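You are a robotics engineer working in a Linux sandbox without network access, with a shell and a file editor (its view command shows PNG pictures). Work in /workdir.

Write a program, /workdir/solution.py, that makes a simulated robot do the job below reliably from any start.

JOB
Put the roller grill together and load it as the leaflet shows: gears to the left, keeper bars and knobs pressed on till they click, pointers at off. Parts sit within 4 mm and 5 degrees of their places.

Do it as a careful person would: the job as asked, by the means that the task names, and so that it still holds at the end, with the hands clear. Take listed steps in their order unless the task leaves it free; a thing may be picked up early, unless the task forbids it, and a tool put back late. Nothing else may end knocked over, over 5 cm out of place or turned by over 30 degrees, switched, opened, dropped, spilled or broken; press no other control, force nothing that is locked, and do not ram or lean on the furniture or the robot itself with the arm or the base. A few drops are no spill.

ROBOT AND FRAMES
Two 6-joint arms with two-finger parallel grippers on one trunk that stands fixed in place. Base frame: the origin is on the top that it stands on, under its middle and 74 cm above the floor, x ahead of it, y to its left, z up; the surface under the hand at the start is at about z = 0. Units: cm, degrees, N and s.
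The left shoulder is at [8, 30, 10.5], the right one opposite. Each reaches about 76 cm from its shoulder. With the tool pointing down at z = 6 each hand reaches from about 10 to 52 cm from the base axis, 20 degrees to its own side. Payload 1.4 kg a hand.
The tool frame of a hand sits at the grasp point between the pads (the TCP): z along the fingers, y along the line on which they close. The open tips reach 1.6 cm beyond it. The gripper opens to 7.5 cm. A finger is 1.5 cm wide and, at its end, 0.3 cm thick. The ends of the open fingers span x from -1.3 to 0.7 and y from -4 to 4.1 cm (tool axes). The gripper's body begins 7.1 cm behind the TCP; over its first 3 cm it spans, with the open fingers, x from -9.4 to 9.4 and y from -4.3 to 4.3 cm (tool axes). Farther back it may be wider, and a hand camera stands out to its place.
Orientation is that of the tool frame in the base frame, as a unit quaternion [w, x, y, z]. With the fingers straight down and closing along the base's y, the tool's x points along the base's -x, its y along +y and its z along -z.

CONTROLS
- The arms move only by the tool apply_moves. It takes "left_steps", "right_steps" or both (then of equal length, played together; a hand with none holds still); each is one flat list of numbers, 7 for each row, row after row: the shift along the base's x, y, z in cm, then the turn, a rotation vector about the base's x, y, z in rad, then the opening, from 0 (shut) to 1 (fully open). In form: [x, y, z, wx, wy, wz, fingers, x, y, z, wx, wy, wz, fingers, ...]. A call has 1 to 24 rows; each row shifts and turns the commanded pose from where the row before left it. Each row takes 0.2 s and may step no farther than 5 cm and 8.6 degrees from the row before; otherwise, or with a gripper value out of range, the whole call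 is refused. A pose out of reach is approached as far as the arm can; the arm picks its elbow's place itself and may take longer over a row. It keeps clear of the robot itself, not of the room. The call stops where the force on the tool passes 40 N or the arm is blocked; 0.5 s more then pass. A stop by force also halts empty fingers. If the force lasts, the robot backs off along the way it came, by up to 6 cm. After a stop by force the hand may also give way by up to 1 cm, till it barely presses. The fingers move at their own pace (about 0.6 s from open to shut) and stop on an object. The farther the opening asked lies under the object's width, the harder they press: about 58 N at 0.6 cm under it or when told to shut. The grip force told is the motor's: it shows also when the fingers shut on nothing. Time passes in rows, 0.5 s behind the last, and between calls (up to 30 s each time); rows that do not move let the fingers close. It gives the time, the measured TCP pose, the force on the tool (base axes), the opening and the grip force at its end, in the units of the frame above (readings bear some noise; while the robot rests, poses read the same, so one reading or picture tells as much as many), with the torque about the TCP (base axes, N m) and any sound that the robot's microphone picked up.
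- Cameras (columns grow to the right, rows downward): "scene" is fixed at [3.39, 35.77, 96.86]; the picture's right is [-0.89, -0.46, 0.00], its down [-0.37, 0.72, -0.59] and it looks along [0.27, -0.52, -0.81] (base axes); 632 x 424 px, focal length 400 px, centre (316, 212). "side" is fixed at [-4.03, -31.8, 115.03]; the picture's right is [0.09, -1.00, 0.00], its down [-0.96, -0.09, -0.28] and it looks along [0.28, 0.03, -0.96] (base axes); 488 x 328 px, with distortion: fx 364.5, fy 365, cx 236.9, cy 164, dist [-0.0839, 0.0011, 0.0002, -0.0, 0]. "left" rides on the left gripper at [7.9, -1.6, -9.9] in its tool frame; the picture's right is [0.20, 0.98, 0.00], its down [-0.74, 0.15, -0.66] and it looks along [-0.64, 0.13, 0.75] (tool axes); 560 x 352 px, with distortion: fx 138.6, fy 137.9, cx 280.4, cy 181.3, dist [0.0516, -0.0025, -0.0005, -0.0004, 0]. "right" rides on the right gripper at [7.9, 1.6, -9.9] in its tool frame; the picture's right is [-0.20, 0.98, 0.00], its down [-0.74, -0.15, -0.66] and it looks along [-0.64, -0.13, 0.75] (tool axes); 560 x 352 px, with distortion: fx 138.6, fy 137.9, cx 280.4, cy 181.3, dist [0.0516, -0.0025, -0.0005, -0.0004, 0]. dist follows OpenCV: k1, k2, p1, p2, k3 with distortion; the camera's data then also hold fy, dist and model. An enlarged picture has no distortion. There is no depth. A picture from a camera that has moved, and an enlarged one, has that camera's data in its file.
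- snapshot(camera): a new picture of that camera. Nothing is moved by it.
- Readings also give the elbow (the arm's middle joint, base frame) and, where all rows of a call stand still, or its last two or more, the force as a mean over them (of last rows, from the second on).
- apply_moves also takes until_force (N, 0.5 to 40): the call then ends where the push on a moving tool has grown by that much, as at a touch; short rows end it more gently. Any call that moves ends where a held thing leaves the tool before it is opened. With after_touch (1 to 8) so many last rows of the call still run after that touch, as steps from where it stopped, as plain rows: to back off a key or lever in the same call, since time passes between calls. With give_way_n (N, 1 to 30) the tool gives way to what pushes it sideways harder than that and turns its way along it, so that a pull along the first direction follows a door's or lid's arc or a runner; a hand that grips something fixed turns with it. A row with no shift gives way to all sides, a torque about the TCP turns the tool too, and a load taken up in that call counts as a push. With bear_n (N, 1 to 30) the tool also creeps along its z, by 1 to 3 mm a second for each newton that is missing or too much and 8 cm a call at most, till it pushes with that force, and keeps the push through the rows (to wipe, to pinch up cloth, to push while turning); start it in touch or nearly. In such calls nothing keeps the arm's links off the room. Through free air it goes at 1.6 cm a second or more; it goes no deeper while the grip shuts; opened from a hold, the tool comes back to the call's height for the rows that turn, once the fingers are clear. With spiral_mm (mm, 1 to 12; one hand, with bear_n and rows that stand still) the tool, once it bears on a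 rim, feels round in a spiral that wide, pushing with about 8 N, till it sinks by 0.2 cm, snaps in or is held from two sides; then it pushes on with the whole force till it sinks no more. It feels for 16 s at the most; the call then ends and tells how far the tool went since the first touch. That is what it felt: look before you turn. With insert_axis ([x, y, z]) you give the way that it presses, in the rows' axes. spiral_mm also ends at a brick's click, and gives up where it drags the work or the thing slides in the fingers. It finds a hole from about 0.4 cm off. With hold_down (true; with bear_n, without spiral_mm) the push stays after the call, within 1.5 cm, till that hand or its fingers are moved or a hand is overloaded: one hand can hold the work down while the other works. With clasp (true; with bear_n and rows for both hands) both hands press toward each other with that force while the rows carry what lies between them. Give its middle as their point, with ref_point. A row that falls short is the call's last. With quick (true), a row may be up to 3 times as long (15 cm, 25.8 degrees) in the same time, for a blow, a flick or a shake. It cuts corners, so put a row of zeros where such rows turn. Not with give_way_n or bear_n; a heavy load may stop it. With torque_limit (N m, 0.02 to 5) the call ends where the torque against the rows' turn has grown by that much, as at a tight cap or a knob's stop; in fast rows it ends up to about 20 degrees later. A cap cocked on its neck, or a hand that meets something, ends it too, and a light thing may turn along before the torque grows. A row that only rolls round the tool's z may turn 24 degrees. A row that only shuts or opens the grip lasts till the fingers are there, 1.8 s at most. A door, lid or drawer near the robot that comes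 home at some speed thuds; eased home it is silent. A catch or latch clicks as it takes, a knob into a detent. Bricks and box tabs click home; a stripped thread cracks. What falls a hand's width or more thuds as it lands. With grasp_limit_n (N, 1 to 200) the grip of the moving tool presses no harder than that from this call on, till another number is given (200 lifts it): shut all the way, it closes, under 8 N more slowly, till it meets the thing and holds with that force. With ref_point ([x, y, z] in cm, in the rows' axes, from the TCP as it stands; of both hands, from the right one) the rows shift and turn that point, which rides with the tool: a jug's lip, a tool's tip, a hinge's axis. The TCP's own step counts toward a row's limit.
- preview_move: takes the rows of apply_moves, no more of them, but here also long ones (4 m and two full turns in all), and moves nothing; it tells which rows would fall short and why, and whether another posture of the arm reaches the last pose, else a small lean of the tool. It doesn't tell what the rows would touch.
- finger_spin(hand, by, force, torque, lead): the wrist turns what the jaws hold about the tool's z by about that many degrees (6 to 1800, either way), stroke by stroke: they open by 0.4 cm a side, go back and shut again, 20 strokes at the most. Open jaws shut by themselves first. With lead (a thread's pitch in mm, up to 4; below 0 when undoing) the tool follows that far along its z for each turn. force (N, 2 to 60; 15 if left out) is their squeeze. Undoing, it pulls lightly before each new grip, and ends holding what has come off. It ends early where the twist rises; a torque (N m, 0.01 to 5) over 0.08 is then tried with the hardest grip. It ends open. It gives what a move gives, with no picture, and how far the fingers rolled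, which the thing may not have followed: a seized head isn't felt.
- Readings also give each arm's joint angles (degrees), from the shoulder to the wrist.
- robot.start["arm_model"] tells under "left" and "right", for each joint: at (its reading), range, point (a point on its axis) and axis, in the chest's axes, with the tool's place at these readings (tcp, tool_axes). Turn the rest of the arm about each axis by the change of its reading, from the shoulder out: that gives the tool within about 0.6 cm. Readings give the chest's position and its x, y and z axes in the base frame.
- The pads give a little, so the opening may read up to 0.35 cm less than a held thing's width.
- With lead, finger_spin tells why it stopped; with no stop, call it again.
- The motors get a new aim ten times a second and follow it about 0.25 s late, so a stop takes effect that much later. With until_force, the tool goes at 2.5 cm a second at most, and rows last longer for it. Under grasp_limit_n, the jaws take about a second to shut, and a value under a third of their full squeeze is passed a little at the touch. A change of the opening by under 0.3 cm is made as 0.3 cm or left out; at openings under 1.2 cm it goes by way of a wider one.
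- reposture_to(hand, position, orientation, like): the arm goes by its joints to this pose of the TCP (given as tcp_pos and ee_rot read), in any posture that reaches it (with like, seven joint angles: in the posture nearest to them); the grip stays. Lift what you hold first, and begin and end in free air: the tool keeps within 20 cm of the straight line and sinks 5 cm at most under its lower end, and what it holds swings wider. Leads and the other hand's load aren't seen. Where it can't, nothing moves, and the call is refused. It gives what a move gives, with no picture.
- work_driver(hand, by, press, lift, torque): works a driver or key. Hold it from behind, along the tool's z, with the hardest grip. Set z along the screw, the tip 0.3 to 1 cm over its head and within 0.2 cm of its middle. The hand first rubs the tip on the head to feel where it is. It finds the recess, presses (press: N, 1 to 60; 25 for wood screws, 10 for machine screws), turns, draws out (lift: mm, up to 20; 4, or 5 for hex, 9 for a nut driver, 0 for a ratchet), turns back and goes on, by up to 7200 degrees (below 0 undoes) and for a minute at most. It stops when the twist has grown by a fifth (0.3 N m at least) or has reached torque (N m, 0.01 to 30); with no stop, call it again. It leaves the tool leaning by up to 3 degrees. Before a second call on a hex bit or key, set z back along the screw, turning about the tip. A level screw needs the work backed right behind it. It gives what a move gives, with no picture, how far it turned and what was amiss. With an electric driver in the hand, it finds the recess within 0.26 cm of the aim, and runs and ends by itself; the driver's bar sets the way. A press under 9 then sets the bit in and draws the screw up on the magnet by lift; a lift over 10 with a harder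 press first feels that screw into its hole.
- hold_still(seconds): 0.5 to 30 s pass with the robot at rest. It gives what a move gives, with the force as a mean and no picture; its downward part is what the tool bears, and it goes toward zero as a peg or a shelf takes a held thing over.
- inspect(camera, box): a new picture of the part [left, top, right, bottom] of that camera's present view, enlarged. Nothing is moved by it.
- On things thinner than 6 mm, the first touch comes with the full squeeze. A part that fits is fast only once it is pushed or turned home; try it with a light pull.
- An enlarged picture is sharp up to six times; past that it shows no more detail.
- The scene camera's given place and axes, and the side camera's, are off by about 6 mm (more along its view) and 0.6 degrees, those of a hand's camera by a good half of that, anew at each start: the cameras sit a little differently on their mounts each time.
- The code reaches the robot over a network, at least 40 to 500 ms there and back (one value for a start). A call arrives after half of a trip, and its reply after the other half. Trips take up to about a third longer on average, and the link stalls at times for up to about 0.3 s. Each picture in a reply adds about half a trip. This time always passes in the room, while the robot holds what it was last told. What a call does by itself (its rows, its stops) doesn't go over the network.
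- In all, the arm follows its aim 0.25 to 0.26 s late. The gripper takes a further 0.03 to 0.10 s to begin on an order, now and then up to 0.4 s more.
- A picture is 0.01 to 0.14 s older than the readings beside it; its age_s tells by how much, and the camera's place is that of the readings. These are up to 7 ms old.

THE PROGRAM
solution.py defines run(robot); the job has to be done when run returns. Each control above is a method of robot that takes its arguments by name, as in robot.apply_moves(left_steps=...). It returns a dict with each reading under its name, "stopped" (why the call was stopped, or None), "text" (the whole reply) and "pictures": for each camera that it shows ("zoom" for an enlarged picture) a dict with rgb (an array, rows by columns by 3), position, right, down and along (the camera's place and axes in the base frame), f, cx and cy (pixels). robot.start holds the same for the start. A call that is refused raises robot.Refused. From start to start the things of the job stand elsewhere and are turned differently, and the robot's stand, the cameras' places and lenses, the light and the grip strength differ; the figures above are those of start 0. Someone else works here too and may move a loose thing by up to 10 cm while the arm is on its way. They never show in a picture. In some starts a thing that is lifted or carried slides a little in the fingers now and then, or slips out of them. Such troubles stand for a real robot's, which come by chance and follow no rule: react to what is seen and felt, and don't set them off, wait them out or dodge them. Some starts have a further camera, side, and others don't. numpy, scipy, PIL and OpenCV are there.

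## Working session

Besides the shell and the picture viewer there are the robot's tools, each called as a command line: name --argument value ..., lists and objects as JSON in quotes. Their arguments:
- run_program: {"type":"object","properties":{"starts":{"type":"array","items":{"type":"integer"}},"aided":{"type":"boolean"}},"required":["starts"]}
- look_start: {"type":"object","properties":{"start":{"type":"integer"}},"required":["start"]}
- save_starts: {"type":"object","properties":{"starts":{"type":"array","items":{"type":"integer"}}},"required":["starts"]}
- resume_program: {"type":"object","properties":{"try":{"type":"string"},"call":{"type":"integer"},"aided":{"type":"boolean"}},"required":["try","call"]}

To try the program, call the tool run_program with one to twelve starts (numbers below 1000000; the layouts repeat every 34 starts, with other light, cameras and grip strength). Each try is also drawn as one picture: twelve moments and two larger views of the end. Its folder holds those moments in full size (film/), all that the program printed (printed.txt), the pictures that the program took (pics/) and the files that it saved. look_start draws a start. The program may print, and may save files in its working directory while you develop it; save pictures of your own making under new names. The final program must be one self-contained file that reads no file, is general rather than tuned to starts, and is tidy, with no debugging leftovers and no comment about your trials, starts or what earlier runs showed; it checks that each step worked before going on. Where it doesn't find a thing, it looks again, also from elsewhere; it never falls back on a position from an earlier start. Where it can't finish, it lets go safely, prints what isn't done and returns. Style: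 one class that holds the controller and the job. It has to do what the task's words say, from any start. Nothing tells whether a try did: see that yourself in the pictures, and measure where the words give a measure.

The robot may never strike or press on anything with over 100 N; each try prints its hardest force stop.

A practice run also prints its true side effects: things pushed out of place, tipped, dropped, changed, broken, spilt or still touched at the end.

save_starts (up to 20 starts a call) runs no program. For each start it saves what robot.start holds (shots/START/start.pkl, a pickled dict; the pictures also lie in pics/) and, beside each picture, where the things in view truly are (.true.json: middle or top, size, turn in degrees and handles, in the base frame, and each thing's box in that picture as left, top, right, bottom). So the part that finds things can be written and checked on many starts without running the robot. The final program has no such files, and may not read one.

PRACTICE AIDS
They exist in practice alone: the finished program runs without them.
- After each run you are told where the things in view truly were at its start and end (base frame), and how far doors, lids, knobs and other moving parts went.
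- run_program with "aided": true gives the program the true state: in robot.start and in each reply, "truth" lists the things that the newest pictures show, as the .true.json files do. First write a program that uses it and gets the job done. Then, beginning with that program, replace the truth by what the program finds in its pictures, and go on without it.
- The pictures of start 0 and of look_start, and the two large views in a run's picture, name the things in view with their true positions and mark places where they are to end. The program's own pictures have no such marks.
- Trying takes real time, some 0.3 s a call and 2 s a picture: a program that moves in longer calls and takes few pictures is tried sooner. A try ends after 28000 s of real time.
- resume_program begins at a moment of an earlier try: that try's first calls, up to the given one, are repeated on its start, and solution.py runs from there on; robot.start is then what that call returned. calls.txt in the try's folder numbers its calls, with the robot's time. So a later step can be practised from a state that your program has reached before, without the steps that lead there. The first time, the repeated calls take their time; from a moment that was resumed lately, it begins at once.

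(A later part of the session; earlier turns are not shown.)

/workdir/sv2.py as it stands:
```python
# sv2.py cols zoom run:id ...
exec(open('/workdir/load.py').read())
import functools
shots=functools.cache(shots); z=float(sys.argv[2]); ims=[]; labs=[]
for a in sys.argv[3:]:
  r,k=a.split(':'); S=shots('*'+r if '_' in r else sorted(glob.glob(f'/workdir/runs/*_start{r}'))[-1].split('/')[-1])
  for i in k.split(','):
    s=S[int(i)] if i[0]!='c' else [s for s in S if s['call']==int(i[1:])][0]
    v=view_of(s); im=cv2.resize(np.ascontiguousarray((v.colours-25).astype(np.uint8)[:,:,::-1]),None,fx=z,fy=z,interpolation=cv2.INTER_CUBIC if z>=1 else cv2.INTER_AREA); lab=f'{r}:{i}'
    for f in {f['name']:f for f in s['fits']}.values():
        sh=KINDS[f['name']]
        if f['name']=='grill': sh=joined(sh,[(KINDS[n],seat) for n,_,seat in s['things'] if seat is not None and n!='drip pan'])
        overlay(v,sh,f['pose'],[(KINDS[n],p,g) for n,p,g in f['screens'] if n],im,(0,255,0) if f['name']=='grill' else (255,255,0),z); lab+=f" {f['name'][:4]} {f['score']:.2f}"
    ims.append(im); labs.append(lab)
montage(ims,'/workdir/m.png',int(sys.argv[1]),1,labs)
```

```bash
cd /workdir && cat src/g_plan.py src/h_job.py; cat mk.sh dev.py x0.py lg.sh ll.sh
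```

```text
    # ------------------------------------------------------------ choosing arm and grasp

    def reach_costs(self, arm, tools, rise, upright):
        """What it costs to bring the hand down to these poses from so high above, and the joint angles on the way."""
        angles, spare = angles_for(arm, np.stack([backed_off(tools, share * rise, upright) for share in (0, 0.5, 1)], axis=-3))
        spare = spare.min(-1) / DEGREE
        costs = 3 * np.exp(-np.maximum(spare, 0) / 5) + 10 * np.maximum(2 - spare, 0)
        costs += (np.arccos(np.clip(-tools[..., 2, 2], -1, 1)) / 0.8) ** 2 + (tools[..., 2, 1] / 0.35) ** 2
        return np.where(spare > 0, costs, np.inf), angles

    def stations(self, arm, thing, place, grasps, rise, gap):
        """For each grasp, the cost and the tool pose of the best way to get at the thing in this place."""
        kind, floor = thing.kind, min(place[2, 3] - thing.kind.height, 0.65)
        tools = place @ alike(kind)[:, None] @ grasps
        tips = carry(tools, box((-0.8, 0.7), np.array([-0.5, 0.5]) * (kind.width + gap + 0.5), [1.45]))
        lack = np.clip(floor - tips[..., 2].min(-1), 0, 0.35)
        tools = backed_off(tools, lack[..., None])
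        costs, angles = self.reach_costs(arm, tools, rise, place is not thing.pose)
        costs += 6 * lack + sum(3 * np.exp(-length((tools - past)[..., :3, :] * (2, 2, 2, 0.25)).sum(-1) ** 2) for past in self.tried)
        possible = np.isfinite(costs)
        gaps = self.clearance(arm, angles[possible], kind.width + gap, ignored=thing, floor=floor, planned=True)[1]
        fingers, body = gaps[..., :FINGER_BEADS].min((1, 2)), gaps[..., FINGER_BEADS:].min((1, 2))
        costs[possible] += 3 * np.maximum(1 - fingers / 0.35, 0) ** 2 + 120 * np.maximum(-0.08 - fingers, 0)
        costs[possible] += 4 * np.maximum(1 - body / 1.8, 0) ** 2 + 60 * np.maximum(-body, 0)
        best = costs.argmin(0), np.arange(len(grasps))
        return costs[best], tools[best]

    def seat_stations(self, arm, thing, seat, grasps):
        kind = thing.kind
        return self.stations(arm, thing, self.grill.pose @ pose(kind.drop * Z) @ seat, grasps, kind.stops[0][2] + 0.7, kind.play)

    def in_grill(self, thing):
        return distance(carry(inverse(self.grill.pose), thing.pose[:3, 3]), [around(GRILL.blocks)]) < 1

    def plan(self, things, seat):
        """The cheapest way to get one of these things to the seat, if need be by laying it down on the way."""
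        require(things, "it can't be found")
        kind, plans = things[0].kind, []
        ends = np.array([self.seat_stations(arm, things[0], seat, kind.grasps)[0] + kind.barred for arm in self.arms])
        for thing in things:
            rise = max(LIFT, self.in_grill(thing) * (WALL_TOP + 2 - thing.pose[2, 3]))
            starts, tools = map(np.array, zip(*[self.stations(arm, thing, thing.pose, kind.grasps, rise, kind.gap) for arm in self.arms]))
            plans.append(Record(thing=thing, rise=rise, starts=starts + kind.costs, tools=tools, totals=starts + kind.costs + ends, spot=None))
        best = min(plans, key=lambda plan: plan.totals.min())
        easiest = min(plans, key=lambda plan: plan.starts.min())
        if best.totals.min() > min(easiest.starts.min() + (ends + kind.costs).min() + RELAY_COST, HOPELESS):
            best = min([best, *self.relays(easiest, ends + kind.costs)], key=lambda plan: plan.totals.min())
        require(best.totals.min() < HOPELESS, f"no hand can get the {kind.name} to its place")
        number, index = np.unravel_index(best.totals.argmin(), best.totals.shape)
        best.arm, best.grasp = self.arms[number], inverse(best.thing.pose) @ best.tools[number, index]
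        return best

    def relays(self, plan, ends):
        """Plans that lay the thing on a free spot of the table, from where another grasp can take it on."""
        thing, kind = plan.thing, plan.thing.kind
        for spot, cost in self.free_spots(thing, [(plan.starts, kind.grasps), (ends, kind.grasps)]):
            there = np.array([self.stations(arm, thing, spot, kind.grasps, LIFT, kind.gap)[0] for arm in self.arms])
            totals = plan.starts + there + (there + ends).min() + cost + RELAY_COST - 2
            yield Record(**{**vars(plan), "totals": totals, "spot": spot})

    def free_spots(self, thing, needs):
        """Some free places for a thing on the table, each with a cost for its tightness.

        They suit all the needs, each of which gives the costs of some grasps for both arms, and these grasps.
        """
        kind, shifts = thing.kind, range(-6, 7, 2)
        middles = np.vstack([box(range(8, 52, 3), range(-54, 55, 4), [0]) + self.table[1] * Y, box(shifts, shifts, [0]) + thing.pose[:3, 3] * (1, 1, 0)])
        spots = (pose(middles + kind.height * Z)[:, None] @ spins(Z, heading(thing.pose) + np.radians(range(0, 360, 20)))).reshape(-1, 4, 4)
        points = carry(spots, kind.balls[:, :3])
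        gaps = np.minimum(distance(points, ROOM + FEET), -3 - distance(points, [self.table]))
        for other in self.things:
            if other is not thing:
                gaps = np.minimum(gaps, distance(carry(inverse(other.pose), points), [around(other.kind.blocks)]))
        gaps = (gaps - kind.balls[:, 3]).min(1)
        spots, tightness = spots[gaps > 1], 6 / gaps[gaps > 1]
        totals = tightness
        for costs, grasps in needs:
            options = [self.reach_costs(arm, spots @ grasps[index], LIFT, True)[0] + own[index]
                       for arm, own in zip(self.arms, costs) for index in np.argsort(own)[:16]]
            totals = totals + np.min(options, axis=0)
        order = np.argsort(totals)[:np.sum(totals < HOPELESS)]
        chosen = order[[rank for rank in np.unique(np.geomspace(1, 600, 26).astype(int)) - 1 if rank < len(order)]]
        return list(zip(spots[chosen], tightness[chosen]))

    # ------------------------------------------------------------ taking and placing

    def approach(self, kind, seat):
        """Chooses a thing for the seat and a way to bring it there, and looks at it from close above."""
        things = [thing for thing in self.loose(kind) if self.in_grill(thing)] or self.loose(kind)
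        for _ in range(9):
            plan = self.plan(things, seat)
            arm, before = plan.arm, plan.thing.pose
            arm.opening, tool, self.focus = kind.width + 2.5, before @ plan.grasp, before[:3, 3] * (1, 1, 0)
            descent = angles_for(arm, backed_off(tool, np.linspace(plan.rise, 0, 7)[:, None]))[0]
            if not (self.attempt(self.hover, arm, backed_off(tool, plan.rise)) and self.allowed(arm, descent)):
                self.tried += [tool] * 4
                continue
            things = [plan.thing]
            self.sight_loose(arm, plan.thing, True)
            if length(offset(kind, plan.thing.pose, before) * (1, 1, 1, 0, 6, 6)) < 0.5:
                return plan
        raise Setback(f"no hand gets at the {kind.name}")

    def pick(self, plan):
        arm, thing, kind = plan.arm, plan.thing, plan.thing.kind
        self.tried.append(thing.pose @ plan.grasp)
        arm.opening = kind.width + kind.gap
        self.steer(arm, np.eye(4), backed_off(thing.pose @ plan.grasp, LIFT), 0.4, 2)
        self.sight_loose(arm, thing, False)
        for rise, tolerance, tries in ((LIFT / 2, 0.2, 3), (0, 0.15, 3)):
            self.steer(arm, np.eye(4), backed_off(thing.pose @ plan.grasp, rise), tolerance, tries)
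        self.set_fingers(arm, 0, kind.squeeze)
        require(kind is PAN or abs(arm.width - kind.width) < 0.5, f"the fingers missed the {kind.name}")
        thing.grip, thing.ideal, thing.width = inverse(arm.hand) @ thing.pose, inverse(plan.grasp), arm.width
        arm.load = thing
        self.lift(arm, plan.rise)
        self.sight_load(arm, self.picture(arm, bounds(kind, thing.pose, 1.5)))

    def let_go(self, arm, gap, rise):
        thing, arm.load = arm.load, None
        self.set_fingers(arm, thing.kind.width + gap)
        self.lift(arm, rise)

    def lay_down(self, arm, spot):
        thing, kind = arm.load, arm.load.kind
        tool = self.stations(arm, thing, spot, inverse(thing.grip)[None], LIFT, kind.gap)[1][0]
        place = tool @ thing.grip
        self.hover(arm, pose(LIFT * Z) @ tool)
        self.attempt(self.sight_load, arm, self.picture(arm, bounds(kind, thing.pose, 1.5)))
        self.steer(arm, thing.grip, pose(1.2 * Z) @ place, 0.3, 2)
        self.attempt(self.slide, arm, pose((kind.drop / 2 - 0.1) * Z) @ place @ inverse(thing.grip), 0.4)
        require(arm.load, self.trouble)
        self.let_go(arm, kind.gap, LIFT + 1)
        thing.pose = levelled(kind, thing.pose)

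    def lay_aside(self, arm):
        """Lays the held thing on a free spot of the table."""
        thing, grasps = arm.load, inverse(arm.load.grip)[None]
        spots = self.free_spots(thing, [([[0 if other is arm else np.inf] for other in self.arms], grasps)])
        costs = [self.stations(arm, thing, spot, grasps, LIFT, thing.kind.gap)[0][0] + cost for spot, cost in spots]
        require(min(costs, default=np.inf) < HOPELESS, f"there is no room to lay the {thing.kind.name} down")
        self.lay_down(arm, spots[np.argmin(costs)][0])

    def guide(self, arm, seat, stop, tolerance, tries):
        """Brings the held thing to an offset from its seat, in short steps; it must not hang up on the way."""
        thing, kind = arm.load, arm.load.kind
        here, stop = offset(kind, thing.pose, self.grill.pose @ seat)[:3], np.add(stop, kind.drop * Z)
        if here[2] < kind.stops[0][2] + kind.drop + 1.5:
            for point in np.linspace(here, stop, int(length(stop - here) / 0.8) + 2)[1:-1]:
                self.steer(arm, thing.grip, self.grill.pose @ pose(point) @ seat, 0.13, 2)
                require(thing.pose[2, 3] < (self.grill.pose @ pose(point) @ seat)[2, 3] + 0.6, f"the {kind.name} hangs up")
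        self.steer(arm, thing.grip, self.grill.pose @ pose(stop) @ seat, tolerance, tries)

    def line_up(self, arm, seat, stop):
        """Steers and looks by turns till the held thing stands at an offset from its seat."""
        kind = arm.load.kind
        lever = max(length(kind.shape.corners).max(), 2.5)
        for tolerance in (0.11, 0.12, 0.14, 0.17, 0.2, 0.25):
            self.guide(arm, seat, stop, 0.09, 4)
            error = self.sight_seat(arm, seat) - np.r_[np.add(stop, kind.drop * Z), 0, 0, 0]
            if length(error * (1, 1, 0.3, 0, 0, 0.7 * lever)) < tolerance:
                return
        raise Setback(f"the {kind.name} can't be lined up")

    def press(self, arm, seat):
        """Pushes the held thing down, harder and harder, till it clicks, and opens the fingers; again if the catch lets go."""
        thing, kind = arm.load, arm.load.kind
        for _ in range(4):
            for force in (8, 13, 18, 23, 27):
                if self.latched or not self.bear(arm, thing.pose[:3, 3], force):
                    break
            self.bear(arm, thing.pose[:3, 3], 0)
            require(self.latched, f"the {kind.name} didn't click")
            if kind is KNOB:
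                self.attempt(self.trim, arm, seat)
            self.set_fingers(arm, kind.width + kind.play)
            if self.latched:
                return
            self.set_fingers(arm, 0)
        raise Setback(f"the {kind.name} doesn't stay clicked")

    def trim(self, arm, seat):
        """Turns a knob that is on its shaft till it points the right way."""
        for _ in range(4):
            error = self.sight_seat(arm, seat)[5]
            if abs(error) < 1.5 * DEGREE:
                break
            self.steer(arm, arm.load.grip, arm.load.pose @ spins(Z, -error), 0.12, 2)

    def mount(self, arm, seat):
        """Carries the held thing to its seat and puts it in."""
        thing, kind = arm.load, arm.load.kind
        costs, tools = self.seat_stations(arm, thing, seat, inverse(thing.grip)[None])
        require(costs[0] < HOPELESS, f"the hand can't get the {kind.name} to its place")
        renaming = inverse(tools[0] @ thing.grip) @ self.grill.pose @ pose(kind.drop * Z) @ seat
        thing.grip, thing.ideal = thing.grip @ renaming, thing.ideal @ renaming
        self.hover(arm, pose((kind.stops[0][2] + 0.7) * Z) @ tools[0])
        self.sight_seat(arm, seat, True)
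        self.guide(arm, seat, np.add(kind.stops[0], 0.9 * Z), 0.25, 4)
        self.sight_seat(arm, seat)
        self.latched = False
        for stop in kind.stops:
            self.line_up(arm, seat, stop)
        lags = arm.lags.copy()
        self.attempt(self.guide, arm, seat, (0, 0, 0), 0.15, 2)
        require(arm.load, self.trouble)
        if kind.clicks:
            self.press(arm, seat)
        else:
            error = self.sight_seat(arm, seat)
            require(length(error[:2]) < kind.slack + 0.1 and error[2] < kind.drop + 0.5, f"the {kind.name} doesn't go into its place")
        arm.lags = lags

    def confirm(self, arm, thing, seat):
        """Looks, if need be from several sides, whether a thing sits in its seat; till then it counts as loose."""
        thing.seat, thing.pose = None, self.grill.pose @ seat
        for count in range(4):
            if count == 2:
                self.attempt(self.find_grill)
            if count or thing.kind is KNOB:
                self.attempt(self.look_from_above, arm, bounds(thing.kind, self.grill.pose @ seat, 2), 22)
            if self.attempt(self.check_seat, arm, thing, seat):
                thing.seat = seat
                return self.move_grill(self.grill.pose)
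        thing.pose = levelled(thing.kind, thing.pose)
        raise self.trouble

    def withdraw(self, arm):
        """After a setback: gets a hand that is low down clear of what it was working on."""
        arm.lags = np.array([-FRICTION, FRICTION])
        if not arm.load and arm.opening == 0:
            self.set_fingers(arm, arm.width + 1)
        over_grill = distance(carry(inverse(self.grill.pose), arm.hand[:3, 3]), [around(GRILL.blocks)]) < 4
        rise = (WALL_TOP + 7 if over_grill else 8) - arm.hand[2, 3]
        if rise > 1:
            self.lift(arm, rise)

    # ------------------------------------------------------------ the job

    def bring(self, kind, seat):
        """One try at getting a thing of this kind into the seat."""
        for _ in range(4):
            plan = self.approach(kind, seat)
            self.pick(plan)
            if plan.spot is None:
                break
            self.lay_down(plan.arm, plan.spot)
        arm, self.grill_known = plan.arm, False
        for _ in range(3):
            require(arm.load, self.trouble)
            if self.attempt(self.mount, arm, seat):
                self.attempt(self.let_go, arm, kind.play, max(5, WALL_TOP + 3 - arm.hand[2, 3]))
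                return self.confirm(arm, plan.thing, seat)
            self.focus = plan.thing.pose[:3, 3] * (1, 1, 0)
            self.withdraw(arm)
            self.find_grill()
        raise self.trouble

    def recover(self, kind, failures):
        """Frees the hands and looks again at the grill and at the loose things, the more widely the more has failed."""
        for arm in self.arms:
            self.attempt(self.withdraw, arm)
            if arm.load:
                self.lay_aside(arm)
        self.find_grill()
        self.search([kind], [self.focus] * 2, 1 if failures < 2 else 8)

    def install(self, kind, seat):
        self.tried = []
        for failures in range(7):
            if self.attempt(self.bring, kind, seat):
                return
            trouble = self.trouble
            self.attempt(self.recover, kind, failures)
            require(not any(arm.load for arm in self.arms), self.trouble)
        raise trouble

    def assemble(self):
        self.calibrate()
        self.find_leaflet()
        self.search(PARTS, least=4)
        self.unseen = []
        for kind in PARTS:
            for seat in kind.seats:
                self.install(kind, seat)

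    def work(self):
        try:
            self.assemble()
        except (Setback, self.robot.Refused) as trouble:
            left = [f"{len(kind.seats) - len(self.seated(kind))} x {kind.name}" for kind in PARTS if len(self.seated(kind)) < len(kind.seats)]
            print(f"Stopped: {trouble}. Not in place: {', '.join(left)}.")
        for arm in self.arms:
            if arm.load:
                self.attempt(self.lay_aside, arm)
            self.attempt(self.park, arm)


#!/bin/bash
cat /workdir/src/[a-y]_*.py /workdir/dev.py /workdir/$1 > /workdir/solution.py; python -m py_compile /workdir/solution.py

# ================= development only
import pickle, time, traceback
np.set_printoptions(precision=2,suppress=True,linewidth=190)
LOG=open('log.txt','w'); T0=time.process_time(); SHOTS=[]; COUNT=[0]
NAMES={'roller grill':GRILL,'drip pan':PAN,'steel roller':ROLLER,'keeper bar':KEEPER,'dial knob':KNOB,'bratwurst':BRATWURST}
ALL=(*NAMES.values(),LEAFLET,FINGERS,REST,BOARD)
def fmt(a):
    if isinstance(a,np.ndarray): return '['+' '.join(f'{x:.2f}'.rstrip('0').rstrip('.') for x in a.ravel())+']'
    return f'{a:.2f}' if isinstance(a,float) else str(a)
def say(*a): print(f'[{COUNT[0]}]',*map(fmt,a),file=LOG,flush=True)
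def brief(T): t=twist(T); return np.r_[t[:3],np.degrees(t[3:]).round(1)]
def deg(t): return np.r_[t[:3],np.degrees(t[3:]).round(1)]
def xyz(T): return np.r_[T[:3,3].round(1),round(np.degrees(heading(T)))]
def name_of(shape): return next((q.name for q in ALL if q.shape.corners is shape.corners),None)
def true_pose(t):
    c=np.array(t['centre'],float)
    if t['name']=='roller grill': c[2]=0
    return pose(c,Z*np.radians(t['yaw']))
class Tap:
    def __init__(s,r): s.r=r; s.start=r.start; s.Refused=r.Refused; s.truth=r.start.get('truth')
    def __getattr__(s,n):
        f=getattr(s.r,n)
        def g(**k):
            COUNT[0]+=1; r=f(**k)
            if r.get('truth'): s.truth=r['truth']
            if r.get('stopped'): say('STOP',r['stopped'][:130])
            for l in r['text'].split('\n'):
                if any(w in l for w in('out of reach','heard','fall short')): say('TEXT',l.replace('approached as far as the arm can','')[:150])
            return r
        return g
class Dev(GrillBuilder):
    gauge=np.eye(4); quiet=False
    def attempt(self,step,*a):
        ok=super().attempt(step,*a)
        if not ok: say('SETBACK in',step.__name__,':',self.trouble,'@',' '.join(f.name for f in traceback.extract_tb(self.trouble.__traceback__)[2:] if f.name not in('require','attempt'))[:90])
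        return ok
    def calibrate(self):
        super().calibrate()
        for o in self.state[:30].reshape(2,15): say('cal',np.degrees(o[:6]),o[6:9],o[12:])
        say('GRILL',xyz(self.grill.pose))
        if self.robot.truth:
            g=[t for t in self.robot.truth if t['name']=='roller grill']
            if g: self.gauge=self.grill.pose@inverse(true_pose(g[0])); say('gauge',brief(self.gauge))
    def picture(self,arm,points):
        v=super().picture(arm,points); v.id=len(SHOTS); v.call=COUNT[0]
        SHOTS.append(dict(png=cv2.imencode('.png',(v.colours-25).astype(np.uint8))[1],eye=v.eye,f=v.f,centre=v.centre,hand=arm.hand,width=arm.width,arm=arm.name,angles=arm.angles,readings=arm.readings,offsets=arm.offsets,mount=arm.mount,gauge=self.gauge,truth=self.robot.truth,fits=[],tag='',call=COUNT[0],things=[(t.kind.name,t.pose,t.seat) for t in self.things]))
        return v
    def best_fit(self,view,shape,guess,doubt,screens,*a,**k):
        r=super().best_fit(view,shape,guess,doubt,screens,*a,**k); name=name_of(shape)
        if not self.quiet or r.score>0.66:
            SHOTS[view.id]['fits'].append(dict(name=name,guess=guess,doubt=doubt,pose=r.pose,score=r.score,share=r.share,screens=[(name_of(s),p,g) for s,p,g in screens]))
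        if not self.quiet: say(f' v{view.id} {name[:6]} {r.score:.2f}/{r.share:.2f}',brief(inverse(guess)@r.pose))
        return r
    def survey(self,spot,reach,kinds):
        self.quiet=True
        try: super().survey(spot,reach,kinds); SHOTS[-1].update(tag='survey',spot=spot); say(f'survey v{len(SHOTS)-1}',spot.round(),'missing',[self.missing(k) for k in PARTS+STANDS])
        finally: self.quiet=False
    def search(self,*a,**k):
        super().search(*a,**k); say('FOUND',*[f'{t.kind.name[:4]}{fmt(xyz(t.pose))}{t.score:.2f}' for t in self.loose(*PARTS,*STANDS)])
    def sight_loose(self,arm,thing,first):
        self.quiet=first; before=thing.pose
        try: super().sight_loose(arm,thing,first)
        finally:
            self.quiet=False
            if first: say(f' v{len(SHOTS)-1} first',[round(float(f['score']),2) for f in SHOTS[-1]['fits']][-9:],brief(inverse(before)@thing.pose))
    def find_grill(self):
        before=self.grill.pose; super().find_grill(); say('GRILL moved',brief(inverse(before)@self.grill.pose))
    def plan(self,things,seat):
        p=super().plan(things,seat); say('PLAN',p.thing.kind.name,p.arm.name,float(p.totals.min()),xyz(p.thing.pose),*(() if p.spot is None else ('relay',xyz(p.spot)))); return p
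    def steer(self,arm,grip,goal,tol,tries):
        n=COUNT[0]; super().steer(arm,grip,goal,tol,tries); say(f'  steer {COUNT[0]-n}/{tol}',brief(inverse(goal)@arm.hand@grip),'z',arm.hand[2,3],'F',np.round(self.reply[arm.name+'_contact_force']))
    def bear(self,arm,point,force):
        ok=super().bear(arm,point,force); say('  bear',force,ok,'z',arm.hand[2,3],'F',np.round(self.reply[arm.name+'_contact_force'])); return ok
    def set_fingers(self,arm,o,force=200):
        super().set_fingers(arm,o,force); say('  fingers',float(o),'->',arm.width,self.reply[arm.name+'_grip_force'])
    def sight_seat(self,arm,seat,first=False):
        e=super().sight_seat(arm,seat,first); say(' seat',deg(e)); return e
    def check_seat(self,arm,thing,seat):
        try: super().check_seat(arm,thing,seat)
        finally: say('CHECK',thing.kind.name,deg(offset(thing.kind,thing.pose,self.grill.pose@seat)))
    def settle(self,arm):
        q=arm.readings; super().settle(arm); say('SETTLE',np.degrees(arm.readings-q),self.reply['text'][:80].replace('\n','|'))
    def allowed(self,arm,curve):
        ok=super().allowed(arm,curve)
        if not ok: say('NOTALLOWED')
        return ok
    def mount(self,arm,seat):
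        say('MOUNT'); return super().mount(arm,seat)
def run(robot):
    c=Dev(Tap(robot))
    import cProfile; prof=cProfile.Profile()
    try: prof.runcall(c.work)
    except Exception: say(traceback.format_exc()); print('CRASH')
    finally:
        prof.dump_stats('prof.out'); pickle.dump(SHOTS,open('shots.pkl','wb')); say('END',c.reply['time'],'cpu',time.process_time()-T0)

#!/bin/bash
# lg.sh RUN : overview of events
grep -h "SETBACK\|STOP\|TEXT\|GRILL\|CHECK\|PLAN\|END\|Error" /workdir/runs/$1/log.txt | cut -c1-${2:-150}
#!/bin/bash
# ll.sh RUN from to [grep] : log lines by call number
awk -v a=$2 -v b=$3 '{n=substr($1,2,length($1)-2)+0} n>=a&&n<=b' /workdir/runs/$1/log.txt | grep -e "${4:-.}" | cut -c1-140
```

```bash
cd /workdir && ls runs | tail -12 && R=$(ls -d runs/030_* | sed 's#runs/##') && echo $R && for r in $R; do echo "== $r"; grep -h "SETBACK\|STOP\|NOTALL\|pop" runs/$r/log.txt | cut -c1-130; done
```

```text
029_start219
029_start220
030_start1
030_start10
030_start13
030_start17
030_start2
030_start3
030_start5
030_start6
030_start7
030_start8
030_start1 030_start10 030_start13 030_start17 030_start2 030_start3 030_start5 030_start6 030_start7 030_start8
== 030_start1
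[524] STOP stopped in row 14 (left hand): the held thing left the tool; the commanded pose is now the measured one
[524] SETBACK in bring : the knob slipped out of the fingers @ lay_down steer steer slide drive send
== 030_start10
[374] SETBACK in check_seat : the roller doesn't sit in its place @ check_seat
[429] SETBACK in bring : the fingers missed the keeper bar @ pick
[520] SETBACK in bring : no hand gets at the knob @ approach
[578] SETBACK in mount : the knob can't be lined up @ mount line_up
[656] SETBACK in check_seat : the knob doesn't sit in its place @ check_seat
[661] SETBACK in check_seat : the knob doesn't sit in its place @ check_seat
== 030_start13
[239] SETBACK in mount : the roller doesn't go into its place @ mount
[449] TEXT heard: pop
[487] TEXT heard: pop
[506] SETBACK in bring : the knob isn't where it was seen @ pick sight_loose sight_loose
== 030_start17
[438] SETBACK in bring : the knob isn't where it was seen @ pick sight_loose sight_loose
== 030_start2
[154] STOP stopped in row 6 (right hand): the held thing left the tool; the commanded pose is now the measured one
[154] SETBACK in bring : the drip pan slipped out of the fingers @ lay_down hover travel drive send
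[428] SETBACK in bring : it can't be found @ approach plan plan
[499] SETBACK in bring : the keeper bar isn't where it was seen @ pick sight_loose sight_loose
[544] TEXT heard: pop
[577] TEXT heard: pop
[741] STOP stopped in row 8 (right hand): the held thing left the tool; the commanded pose is now the measured one
[741] SETBACK in mount : the bratwurst slipped out of the fingers @ mount hover travel drive send
[745] SETBACK in bring : the bratwurst slipped out of the fingers @ 
== 030_start3
[459] SETBACK in mount : the keeper bar can't be lined up @ mount line_up
[466] SETBACK in mount : the hand can't get the keeper bar to its place @ mount
[471] SETBACK in mount : the hand can't get the keeper bar to its place @ mount
[474] SETBACK in bring : the hand can't get the keeper bar to its place @ mount mount
[536] TEXT heard: pop
[576] TEXT heard: pop
[850] SETBACK in mount : the bratwurst doesn't go into its place @ mount
[878] SETBACK in mount : the bratwurst doesn't go into its place @ mount
[929] SETBACK in check_seat : the bratwurst doesn't sit in its place @ check_seat
[934] SETBACK in check_seat : the bratwurst doesn't sit in its place @ check_seat
[941] SETBACK in check_seat : the bratwurst doesn't sit in its place @ check_seat
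[945] SETBACK in check_seat : the bratwurst doesn't sit in its place @ check_seat
[945] SETBACK in bring : the bratwurst doesn't sit in its place @ confirm check_seat check_seat
== 030_start5
[589] SETBACK in check_seat : the knob doesn't sit in its place @ check_seat
[696] STOP stopped in row 7 (right hand): the held thing left the tool; the commanded pose is now the measured one
[696] SETBACK in bring : the bratwurst slipped out of the fingers @ pick lift drive send
== 030_start6
[423] TEXT heard: pop
== 030_start7
[154] SETBACK in bring : the drip pan isn't where it was seen @ pick sight_loose sight_loose
[225] SETBACK in mount : the drip pan hangs up @ mount line_up guide
[452] SETBACK in mount : the roller doesn't go into its place @ mount
[676] SETBACK in mount : the keeper bar didn't click @ mount press
== 030_start8
[455] SETBACK in mount : the keeper bar can't be lined up @ mount line_up
[828] SETBACK in hover : there is no free way for the right arm @ travel
```

```bash
cd /workdir && ./ll.sh 030_start3 820 950
```

```text
[821]   steer 2/0.4 [0.49 -0.07 0.33 -0.7 0.8 0.1] z 5.66 F [5 -0 0]
[822]  v193 bratwu 0.81/1.00 [-0.17 -0.3 0.23 0.1 -0.2 -0.2]
[825]   steer 3/0.2 [0.09 -0.07 0.2 -1 0.6 0] z 4.56 F [2 -0 -1]
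[828]   steer 3/0.15 [0.31 -0.07 0.45 -0.5 0.3 0.1] z 2.55 F [3 -1 0]
[829]   fingers 0.00 -> 2.13 4.20
[831]  v194 bratwu 0.74/0.66 [0.12 0.02 -0.02 0.3 -0.2 -1.1]
[831] MOUNT
[835]  v195 bratwu 0.76/0.75 [-0.01 -0.03 0.05 -0.2 0.5 -0.5]
[835]  v195 grill 0.67/0.51 [-0.29 0.08 0.13 -0.1 0.2 0.4]
[835]  seat [0.25 -0.19 6.25 0 0.3 0.4]
[836]   steer 1/0.25 [0.08 0.03 -0.27 -0.7 -0.3 -0.4] z 11.94 F [0 -1 -0]
[837]  v196 bratwu 0.76/0.75 [-0.09 -0.03 0.01 -0.1 -0.1 -0.3]
[837]  v196 grill 0.63/0.42 [0.04 -0.03 -0.05 -0.2 -0 -0]
[837]  seat [-0.05 0.03 2.02 -0 -0.4 -0.2]
[838]   steer 1/0.09 [0.03 -0.03 0.07 -0 -0.2 -0.1] z 11.34 F [3 -0 1]
[839]  v197 bratwu 0.73/0.75 [0.03 -0.03 0 -0.1 0 -0.4]
[839]  v197 grill 0.63/0.41 [0.26 0.06 0.01 0.1 0.2 -0]
[839]  seat [-0.24 -0.08 1.43 -0 -0.4 -0.1]
[843]   steer 4/0.09 [0.01 -0.01 -0.02 0.1 0.1 -0.1] z 11.22 F [-0 -0 0]
[844]  v198 bratwu 0.71/0.75 [0 -0.02 -0.01 -0.1 0 -0.4]
[844]  v198 grill 0.62/0.40 [-0.12 0.01 -0.09 -0.1 -0.3 -0.1]
[844]  seat [0.18 -0.02 1.38 0 0.4 -0.1]
[845]   steer 1/0.09 [0.04 0.04 0.02 0.3 0.9 0.1] z 11.21 F [0 -0 0]
[846]  v199 bratwu 0.73/0.75 [-0.07 -0.02 -0.01 -0 -0.1 -0.1]
[846]  v199 grill 0.67/0.39 [0.06 0.04 0.05 0.1 0.1 0.1]
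[846]  seat [-0.11 0.01 1.32 0 0.7 0.4]
[847]   steer 1/0.13 [-0.02 -0.05 0.04 -1.1 0.5 0.2] z 10.76 F [-1 1 2]
[849]   steer 2/0.15 [-0.15 -0.11 0.44 0.1 0.4 -0.3] z 10.67 F [-1 -1 6]
[850]  v200 bratwu 0.77/0.64 [-0 -0.02 0.01 -0 -0 0]
[850]  v200 grill 0.66/0.34 [0.01 -0.07 -0.07 0 -0.1 -0]
[850]  seat [-0.15 -0.03 0.87 0 0.4 -0.1]
[850] SETBACK in mount : the bratwurst doesn't go into its place @ mount
[858]  v201 grill 0.77/0.96 [0.21 -0.31 0.08 -0.2 -0.2 -0.3]
[858] GRILL moved [-0 -0.13 0.02 0.1 -0.2 -0.2]
[858] MOUNT
[865]  v202 bratwu 0.79/0.69 [0.1 -0.02 -0.02 0 0.1 0.1]
[865]  v202 grill 0.66/0.53 [-0.28 -0.06 0.06 -0.2 0.2 0.4]
[865]  seat [0.28 -0.05 5.82 0 -0.2 -0.2]
[866]   steer 1/0.25 [-0.02 0.18 0.15 0.3 -0.1 -0.3] z 12.33 F [0 -1 1]
[867]  v203 bratwu 0.75/0.66 [-0.09 -0 -0.01 0 -0.1 0.2]
[867]  v203 grill 0.64/0.42 [0.24 0.12 0.08 -0.1 0.2 -0]
[867]  seat [-0.38 0.05 2.32 0 -0.4 -0.2]
[869]   steer 2/0.13 [0 -0.02 -0.11 -0.3 -1.2 0.2] z 11.74 F [2 -0 -0]
[872]   steer 3/0.09 [-0.01 -0.01 0.03 0 -0.3 -0.1] z 11.39 F [2 -1 0]
[873]  v204 bratwu 0.70/0.66 [0.02 -0.01 0.02 0 0 0.2]
[873]  v204 grill 0.63/0.40 [0.1 -0.03 -0.02 -0 0 -0.2]
[873]  seat [-0.08 0.02 1.42 -0 -0.3 0]
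[875]   steer 2/0.13 [0.01 -0.01 -0.03 -1.2 -0.4 0.1] z 10.83 F [3 1 0]
[877]   steer 2/0.15 [-0.04 0.02 0.39 0.3 0.5 -0.1] z 10.70 F [-1 -2 6]
[878]  v205 bratwu 0.78/0.56 [0.02 -0.02 0.04 0 -0.3 0.2]
[878]  v205 grill 0.66/0.34 [-0.03 0.05 -0.11 0 -0 -0.1]
[878]  seat [0.02 -0.03 0.89 0 0.1 -0]
[878] SETBACK in mount : the bratwurst doesn't go into its place @ mount
[887]  v206 grill 0.77/0.97 [-0.05 0.26 0.14 0 0.1 0]
[887] GRILL moved [-0.06 0.13 -0.01 0.3 -0.4 -0.1]
[887] MOUNT
[895]  v207 bratwu 0.80/0.69 [0.09 -0.02 -0.05 0 0.3 0.1]
[895]  v207 grill 0.67/0.51 [-0.22 -0.23 0.1 -0.1 0.1 0.5]
[895]  seat [0.3 0.23 5.92 0 -0.1 -0.6]
[896]   steer 1/0.25 [0.01 0.18 -0.04 0.4 0.2 -0.2] z 12.16 F [2 -1 1]
[897]  v208 bratwu 0.75/0.66 [-0.09 -0 -0.01 0 -0.1 0.2]
[897]  v208 grill 0.65/0.42 [0.08 0.09 0.06 -0.1 -0 -0.1]
[897]  seat [-0.15 0.1 2.13 0 0.1 0]
[898]   steer 1/0.13 [-0.04 -0.07 -0.06 -0.9 -0.3 -0.1] z 11.71 F [-0 0 1]
[902]   steer 4/0.09 [0.06 0.02 -0.01 0.2 -0 0] z 11.37 F [-0 1 0]
[903]  v209 bratwu 0.74/0.66 [-0.02 -0 0.01 0.1 0.1 0.3]
[903]  v209 grill 0.63/0.40 [0.23 -0.02 -0.11 -0 0.2 -0.1]
[903]  seat [-0.22 0.04 1.47 0 -0.1 0.2]
[906]   steer 3/0.09 [-0.02 -0.06 -0.06 -0.2 -0.8 -0.1] z 11.20 F [2 0 -0]
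[907]  v210 bratwu 0.71/0.65 [-0.01 -0.01 0.03 0.1 -0.4 0.3]
[907]  v210 grill 0.64/0.40 [-0.13 0.14 0.04 0.1 -0.1 0]
[907]  seat [0.13 -0.18 1.28 -0 -1 -0.1]
[908]   steer 1/0.09 [0.04 -0.02 -0.03 0.1 -0.7 -0.1] z 11.24 F [1 -0 -1]
[909]  v211 bratwu 0.72/0.66 [0.03 -0.01 -0.02 0.1 0.3 0.3]
[909]  v211 grill 0.63/0.37 [-0.39 -0.01 0 -0.1 -0.3 -0.2]
[909]  seat [0.54 -0.01 1.27 0 -0.1 0.2]
[912]   steer 3/0.09 [0.01 -0.08 -0.04 -0 -0.3 -0] z 11.29 F [2 -1 1]
[913]  v212 bratwu 0.74/0.66 [-0.02 -0.01 0.01 0.1 -0.1 0.3]
[913]  v212 grill 0.60/0.39 [0.18 -0.16 0 0 0.1 0.1]
[913]  seat [-0.21 0.08 1.33 -0 -0.5 -0.2]
[917]   steer 4/0.09 [0.07 -0.09 -0.16 -0.2 -0.5 0.1] z 11.14 F [-1 -0 1]
[918]  v213 bratwu 0.73/0.67 [0.01 -0.02 0.01 0.1 -0.2 0.3]
[918]  v213 grill 0.61/0.38 [-0.07 0.08 -0.13 -0 -0 -0]
[918]  seat [0.16 -0.19 1.32 -0 -0.7 0.1]
[920]   steer 2/0.09 [0.02 0.06 -0.07 0.1 0.2 0] z 11.09 F [2 0 0]
[921]  v214 bratwu 0.71/0.67 [0.01 -0.01 -0.01 0 0.2 0.2]
[921]  v214 grill 0.63/0.36 [0.18 0.07 0.09 0.1 0.1 0.1]
[921]  seat [-0.18 0 1.19 0 0.3 -0.2]
[923]   steer 2/0.13 [-0.03 0.06 0.07 -0.4 0.1 -0] z 10.74 F [-1 0 2]
[925]   steer 2/0.15 [-0.1 -0.13 0.38 -1.3 0.1 -0] z 10.64 F [-3 -0 8]
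[926]  v215 bratwu 0.81/0.57 [-0.07 -0.01 -0.03 0.1 0.3 0.3]
[926]  v215 grill 0.62/0.37 [-0.01 0.08 -0.12 0.1 -0.1 0.1]
[926]  seat [-0.15 -0.19 0.83 -0 0.6 -0.1]
[927]   fingers 3.00 -> 2.97 0.10
[929]  v216 grill 0.66/0.58 [0.31 -0.27 0.09 -0.3 0.4 -0.4]
[929]  v216 bratwu 0.75/1.00 [-0.32 -0.02 0.15 -0 -0.4 0.1]
[929] CHECK bratwurst [-0.32 -0.02 0.15 -0 -0.4 0.1]
[929] SETBACK in check_seat : the bratwurst doesn't sit in its place @ check_seat
[934]  v217 grill 0.71/0.64 [-0.08 0.2 0.09 0.1 -0 -0.1]
[934]  v217 bratwu 0.85/1.00 [-0.4 0 0.01 0 0.3 0.2]
[934] CHECK bratwurst [-0.4 0 0.01 0 0.3 0.2]
[934] SETBACK in check_seat : the bratwurst doesn't sit in its place @ check_seat
[937]  v218 grill 0.73/0.83 [-0.15 -0.04 0.14 0 -0 0.2]
[937] GRILL moved [-0.19 -0.01 -0.09 -0.1 0 0.3]
[941]  v219 grill 0.74/0.89 [0.2 0.01 0.02 0.2 -0.2 0]
[941]  v219 bratwu 0.84/0.68 [-0.34 -0.04 0.01 -0 0.2 0]
[941] CHECK bratwurst [-0.34 -0.04 0.01 -0 0.2 0]
[941] SETBACK in check_seat : the bratwurst doesn't sit in its place @ check_seat
[945]  v220 grill 0.74/0.76 [-0.12 0.03 0.07 -0.1 0 -0]
[945]  v220 bratwu 0.85/1.00 [-0.37 -0.02 0 -0 0.3 0.1]
[945] CHECK bratwurst [-0.37 -0.02 0 -0 0.3 0.1]
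[945] SETBACK in check_seat : the bratwurst doesn't sit in its place @ check_seat
[945] SETBACK in bring : the bratwurst doesn't sit in its place @ confirm check_seat check_seat
[948]  v221 grill 0.77/0.92 [0.09 0.11 0.15 0.2 -0.1 -0.1]
[948] GRILL moved [-0.04 -0.04 -0.07 0.1 -0 -0.1]
```

```bash
cd /workdir && python sv2.py 2 1.0 030_start3:210,211,212,215 >/dev/null && echo ok
```

```text
ok
```

View /workdir/m.png

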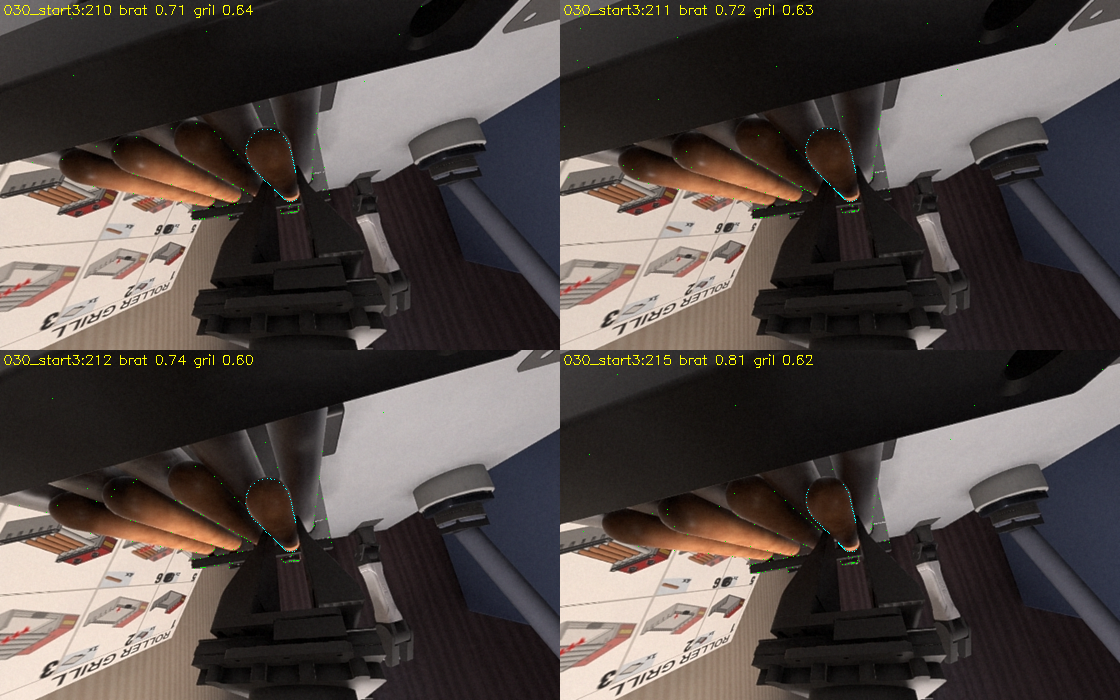

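```bash
cd /workdir && ./ll.sh 030_start7 195 226 | cut -c1-100; echo ...; ./ll.sh 030_start7 436 452| cut -c1-100; echo ...; ./ll.sh 030_start7 650 677| cut -c1-100; echo ...; ./ll.sh 030_start13 225 239| cut -c1-100
```

```text
[196]   steer 2/0.13 [0.16 -0.04 -0.02 0 -0.6 0] z 12.04 F [-0 -0 2]
[198]   steer 2/0.13 [0.24 0.05 0.17 0.3 -2 -0.3] z 11.45 F [-1 2 4]
[200]   steer 2/0.13 [0.17 0.08 0.11 0.1 -0.7 0.1] z 10.63 F [-1 1 6]
[202]   steer 2/0.13 [0.29 0.13 0.21 -0.2 -1.7 -0.1] z 10.05 F [2 3 4]
[204]   steer 2/0.13 [0.2 0.04 0.22 1 -1.2 0.5] z 9.09 F [-0 3 7]
[208]   steer 4/0.09 [-0.03 0.14 -0.25 0.4 0.5 0.1] z 7.94 F [1 3 0]
[209]  v46 drip p 0.55/0.73 [0.14 -0.04 -0.02 1.3 -1 -0.3]
[209]  v46 drip p 0.56/0.72 [0.13 -0.02 0.03 1.7 -1.6 -0.3]
[209]  v46 grill 0.73/0.19 [0.08 0.19 0.13 0 0.1 -0.3]
[209]  seat [-0.12 -1.23 4.42 0.4 0.4 0.4]
[213]   steer 4/0.09 [-0.2 -0.14 -0.51 0.2 1.1 -0.1] z 7.82 F [-0 -0 -0]
[214]  v47 drip p 0.55/0.72 [0.13 -0.05 0.02 1.1 -1.2 -0.4]
[214]  v47 drip p 0.55/0.72 [0.13 -0.03 0.05 1.5 -1.2 -0.4]
[214]  v47 grill 0.71/0.18 [-0.13 -0.04 -0.08 -0 0.1 -0]
[214]  seat [-0.09 -1.3 4.37 0.2 1 -0.1]
[218]   steer 4/0.09 [0.04 -0.12 -0.1 -0.7 -0.2 -0.1] z 8.32 F [-2 -2 -2]
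[219]  v48 drip p 0.55/0.72 [0.13 -0.01 0.01 1.3 -1.1 -0.4]
[219]  v48 drip p 0.53/0.58 [0.41 -0.11 0.22 0.5 -0.7 -0.8]
[219]  v48 grill 0.74/0.20 [0.13 0.02 0.03 0 -0 -0.1]
[219]  seat [-0.09 -1.33 4.67 -0.8 -0.2 -0.1]
[220]   steer 1/0.09 [-0.05 0.01 0.02 -0.5 -0.3 0.1] z 8.43 F [-1 0 -3]
[221]  v49 drip p 0.53/0.73 [0.15 -0.03 -0.08 1 -0.5 -0.5]
[221]  v49 drip p 0.52/0.69 [-0.64 0.19 -0.94 0.5 -9.4 -0.4]
[221]  v49 grill 0.73/0.20 [0.01 0.04 0.1 0 -0 0.1]
[221]  seat [-0.06 -1.23 4.72 -0.5 -0.2 -0]
[223]   steer 2/0.13 [-0.16 0.3 0.36 -0 -0.9 0] z 7.98 F [-3 -3 -0]
[225]   steer 2/0.13 [0.01 0.1 0.71 1 0.5 0.1] z 7.39 F [-1 -2 7]
[225] SETBACK in mount : the drip pan hangs up @ mount line_up guide
...
[437]   steer 2/0.09 [0.01 0.06 0.03 0.2 0 0.2] z 12.06 F [-2 3 -2]
[438]  v92 roller 0.74/0.61 [0.01 0.08 -0.16 0 -0.3 0.5]
[438]  v92 grill 0.75/0.33 [0.14 -0.13 -0.02 0 -0.1 -0.1]
[438]  seat [-0.11 0.36 4.07 0 -0.6 2.1]
[441]   steer 3/0.09 [0.04 -0.03 -0.09 0.3 -0 -0.2] z 12.07 F [1 -2 -0]
[442]  v93 roller 0.71/0.61 [-0.01 0.02 -0.03 -0 0.2 0.4]
[442]  v93 grill 0.73/0.31 [0.01 -0.03 0.04 -0 -0.1 -0.2]
[442]  seat [0.03 0 3.98 0 0.5 -0.1]
[444]   steer 2/0.13 [-0.01 0.03 -0.32 -0.5 2 -0.1] z 11.01 F [0 -0 0]
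[446]   steer 2/0.13 [-0.11 -0.09 0.09 -0.3 -0.1 0.1] z 10.55 F [1 1 2]
[447]   steer 1/0.13 [-0.07 -0.01 0.01 -0.9 0.4 0.5] z 9.69 F [-1 -1 1]
[449]   steer 2/0.13 [0.11 -0.15 -0.12 -0.2 -0 0.1] z 8.75 F [-2 0 0]
[451]   steer 2/0.15 [0.06 -0.1 0.47 0.2 0.8 -0] z 8.57 F [-3 3 5]
[452]  v94 roller 0.71/0.53 [-0.03 -0.18 0.65 -0.1 -1.2 0]
[452]  v94 grill 0.62/0.27 [0.05 0.09 0.01 0.2 0 -0.1]
[452]  seat [-0.02 -0.34 1.1 -0 -0.3 -0.2]
[452] SETBACK in mount : the roller doesn't go into its place @ mount
...
[650]   steer 4/0.09 [-0.08 -0.21 -0.11 -0.1 0 0.2] z 13.01 F [-1 1 2]
[651]  v134 keeper 0.71/0.53 [0.02 0.19 -0.33 0.5 -0.9 -0.9]
[651]  v134 grill 0.79/0.43 [0.21 0.07 -0.14 -0.1 -0.2 -0.1]
[651]  seat [-0.09 -0.11 1.07 0.5 -1.8 0.4]
[655]   steer 4/0.09 [0.25 0.08 -0.09 -0.6 0.4 -0.2] z 13.24 F [-2 -3 -1]
[656]  v135 keeper 0.65/0.54 [-0.04 -0.11 0.06 -0.8 0.1 -1]
[656]  v135 grill 0.79/0.42 [0.05 0.09 -0.01 -0.1 0.1 -0.3]
[656]  seat [0.12 -0.18 1.32 -1.2 1.3 0]
[660]   steer 4/0.09 [0.01 -0.04 -0.02 -0.1 -0.3 0.1] z 13.21 F [-1 -2 0]
[661]  v136 keeper 0.66/0.54 [0.01 0.04 -0.1 -0.1 0.1 -1.2]
[661]  v136 grill 0.77/0.46 [-0.12 -0.12 -0 0.1 -0.2 0.2]
[661]  seat [0.22 0.18 1.25 -0.3 -0.1 -0.2]
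[665]   steer 4/0.09 [-0.06 -0.05 0.03 -0.8 0.6 0.1] z 13.35 F [1 1 -0]
[666]  v137 keeper 0.70/0.54 [0.01 -0 0.01 0 -0.5 -1.1]
[666]  v137 grill 0.79/0.43 [-0.13 -0.02 0.14 0 0.2 0]
[666]  seat [0.03 -0.03 1.22 -0.8 -0.2 0.2]
[668]   steer 2/0.13 [-0.24 0.09 0.35 -0.9 -0.1 0] z 13.10 F [-0 -1 2]
[670]   steer 2/0.15 [-0.18 0.04 0.85 0.4 1.1 0.2] z 12.95 F [0 -0 5]
[671]   bear 8 True z 12.52 F [-1 0 11]
[672]   bear 13 True z 12.31 F [-2 -2 14]
[673]   bear 18 True z 12.19 F [-2 -2 21]
[674]   bear 23 True z 11.70 F [-1 0 26]
[675]   bear 27 True z 11.41 F [-2 -0 29]
[676]   bear 0 True z 12.69 F [-1 0 3]
[676] SETBACK in mount : the keeper bar didn't click @ mount press
...
[225]  v54 roller 0.56/0.74 [0.01 0.02 0.02 -0.1 -0 -0.6]
[225]  v54 roller 0.61/0.76 [0.2 0.28 -0.47 -0.3 -5.6 -3]
[225]  v54 grill 0.75/0.25 [0.01 -0.03 -0.05 0.2 0 0.2]
[225]  seat [0.27 0.16 4.4 -0 -5.8 -2.6]
[227]   steer 2/0.09 [-0.01 0.05 -0.08 -0.1 -0 0.2] z 12.46 F [-0 -0 0]
[228]  v55 roller 0.56/0.75 [-0.11 0.08 -0.3 -0.2 -0.8 -0.9]
[228]  v55 roller 0.57/0.74 [-0.14 -0.06 0.53 -0.1 5.9 0.4]
[228]  v55 grill 0.77/0.26 [-0.05 0.09 0.06 0.2 0.1 0.1]
[228]  seat [0.02 -0 4 -0 -0.1 0.1]
[229]   steer 1/0.13 [0.02 -0.04 -0.04 -1.3 -0.4 0.1] z 11.77 F [0 0 0]
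[230]   steer 1/0.13 [0 -0.1 -0.01 -0.6 -0.1 -0] z 11.11 F [2 1 -0]
[232]   steer 2/0.13 [0.03 -0.19 -0.25 -1.7 -0.3 -0] z 10.23 F [2 1 -1]
[234]   steer 2/0.13 [0.03 -0.19 -0.22 -0.5 0.1 -0.3] z 9.57 F [-1 0 -1]
[236]   steer 2/0.13 [0.05 -0.1 0.31 -0.6 0.3 -0.3] z 9.43 F [-3 1 4]
[238]   steer 2/0.15 [0.03 -0.12 0.68 -1 0.2 -0.2] z 9.13 F [-8 -2 12]
[239]  v56 roller 0.72/0.41 [0.37 0.17 -0.15 -0.3 0.1 -1.6]
[239]  v56 grill 0.66/0.30 [-0.02 -0.01 -0.12 0.1 0.1 0]
[239]  seat [0.42 -0.12 0.61 -0 -0.1 0.1]
[239] SETBACK in mount : the roller doesn't go into its place @ mount
```

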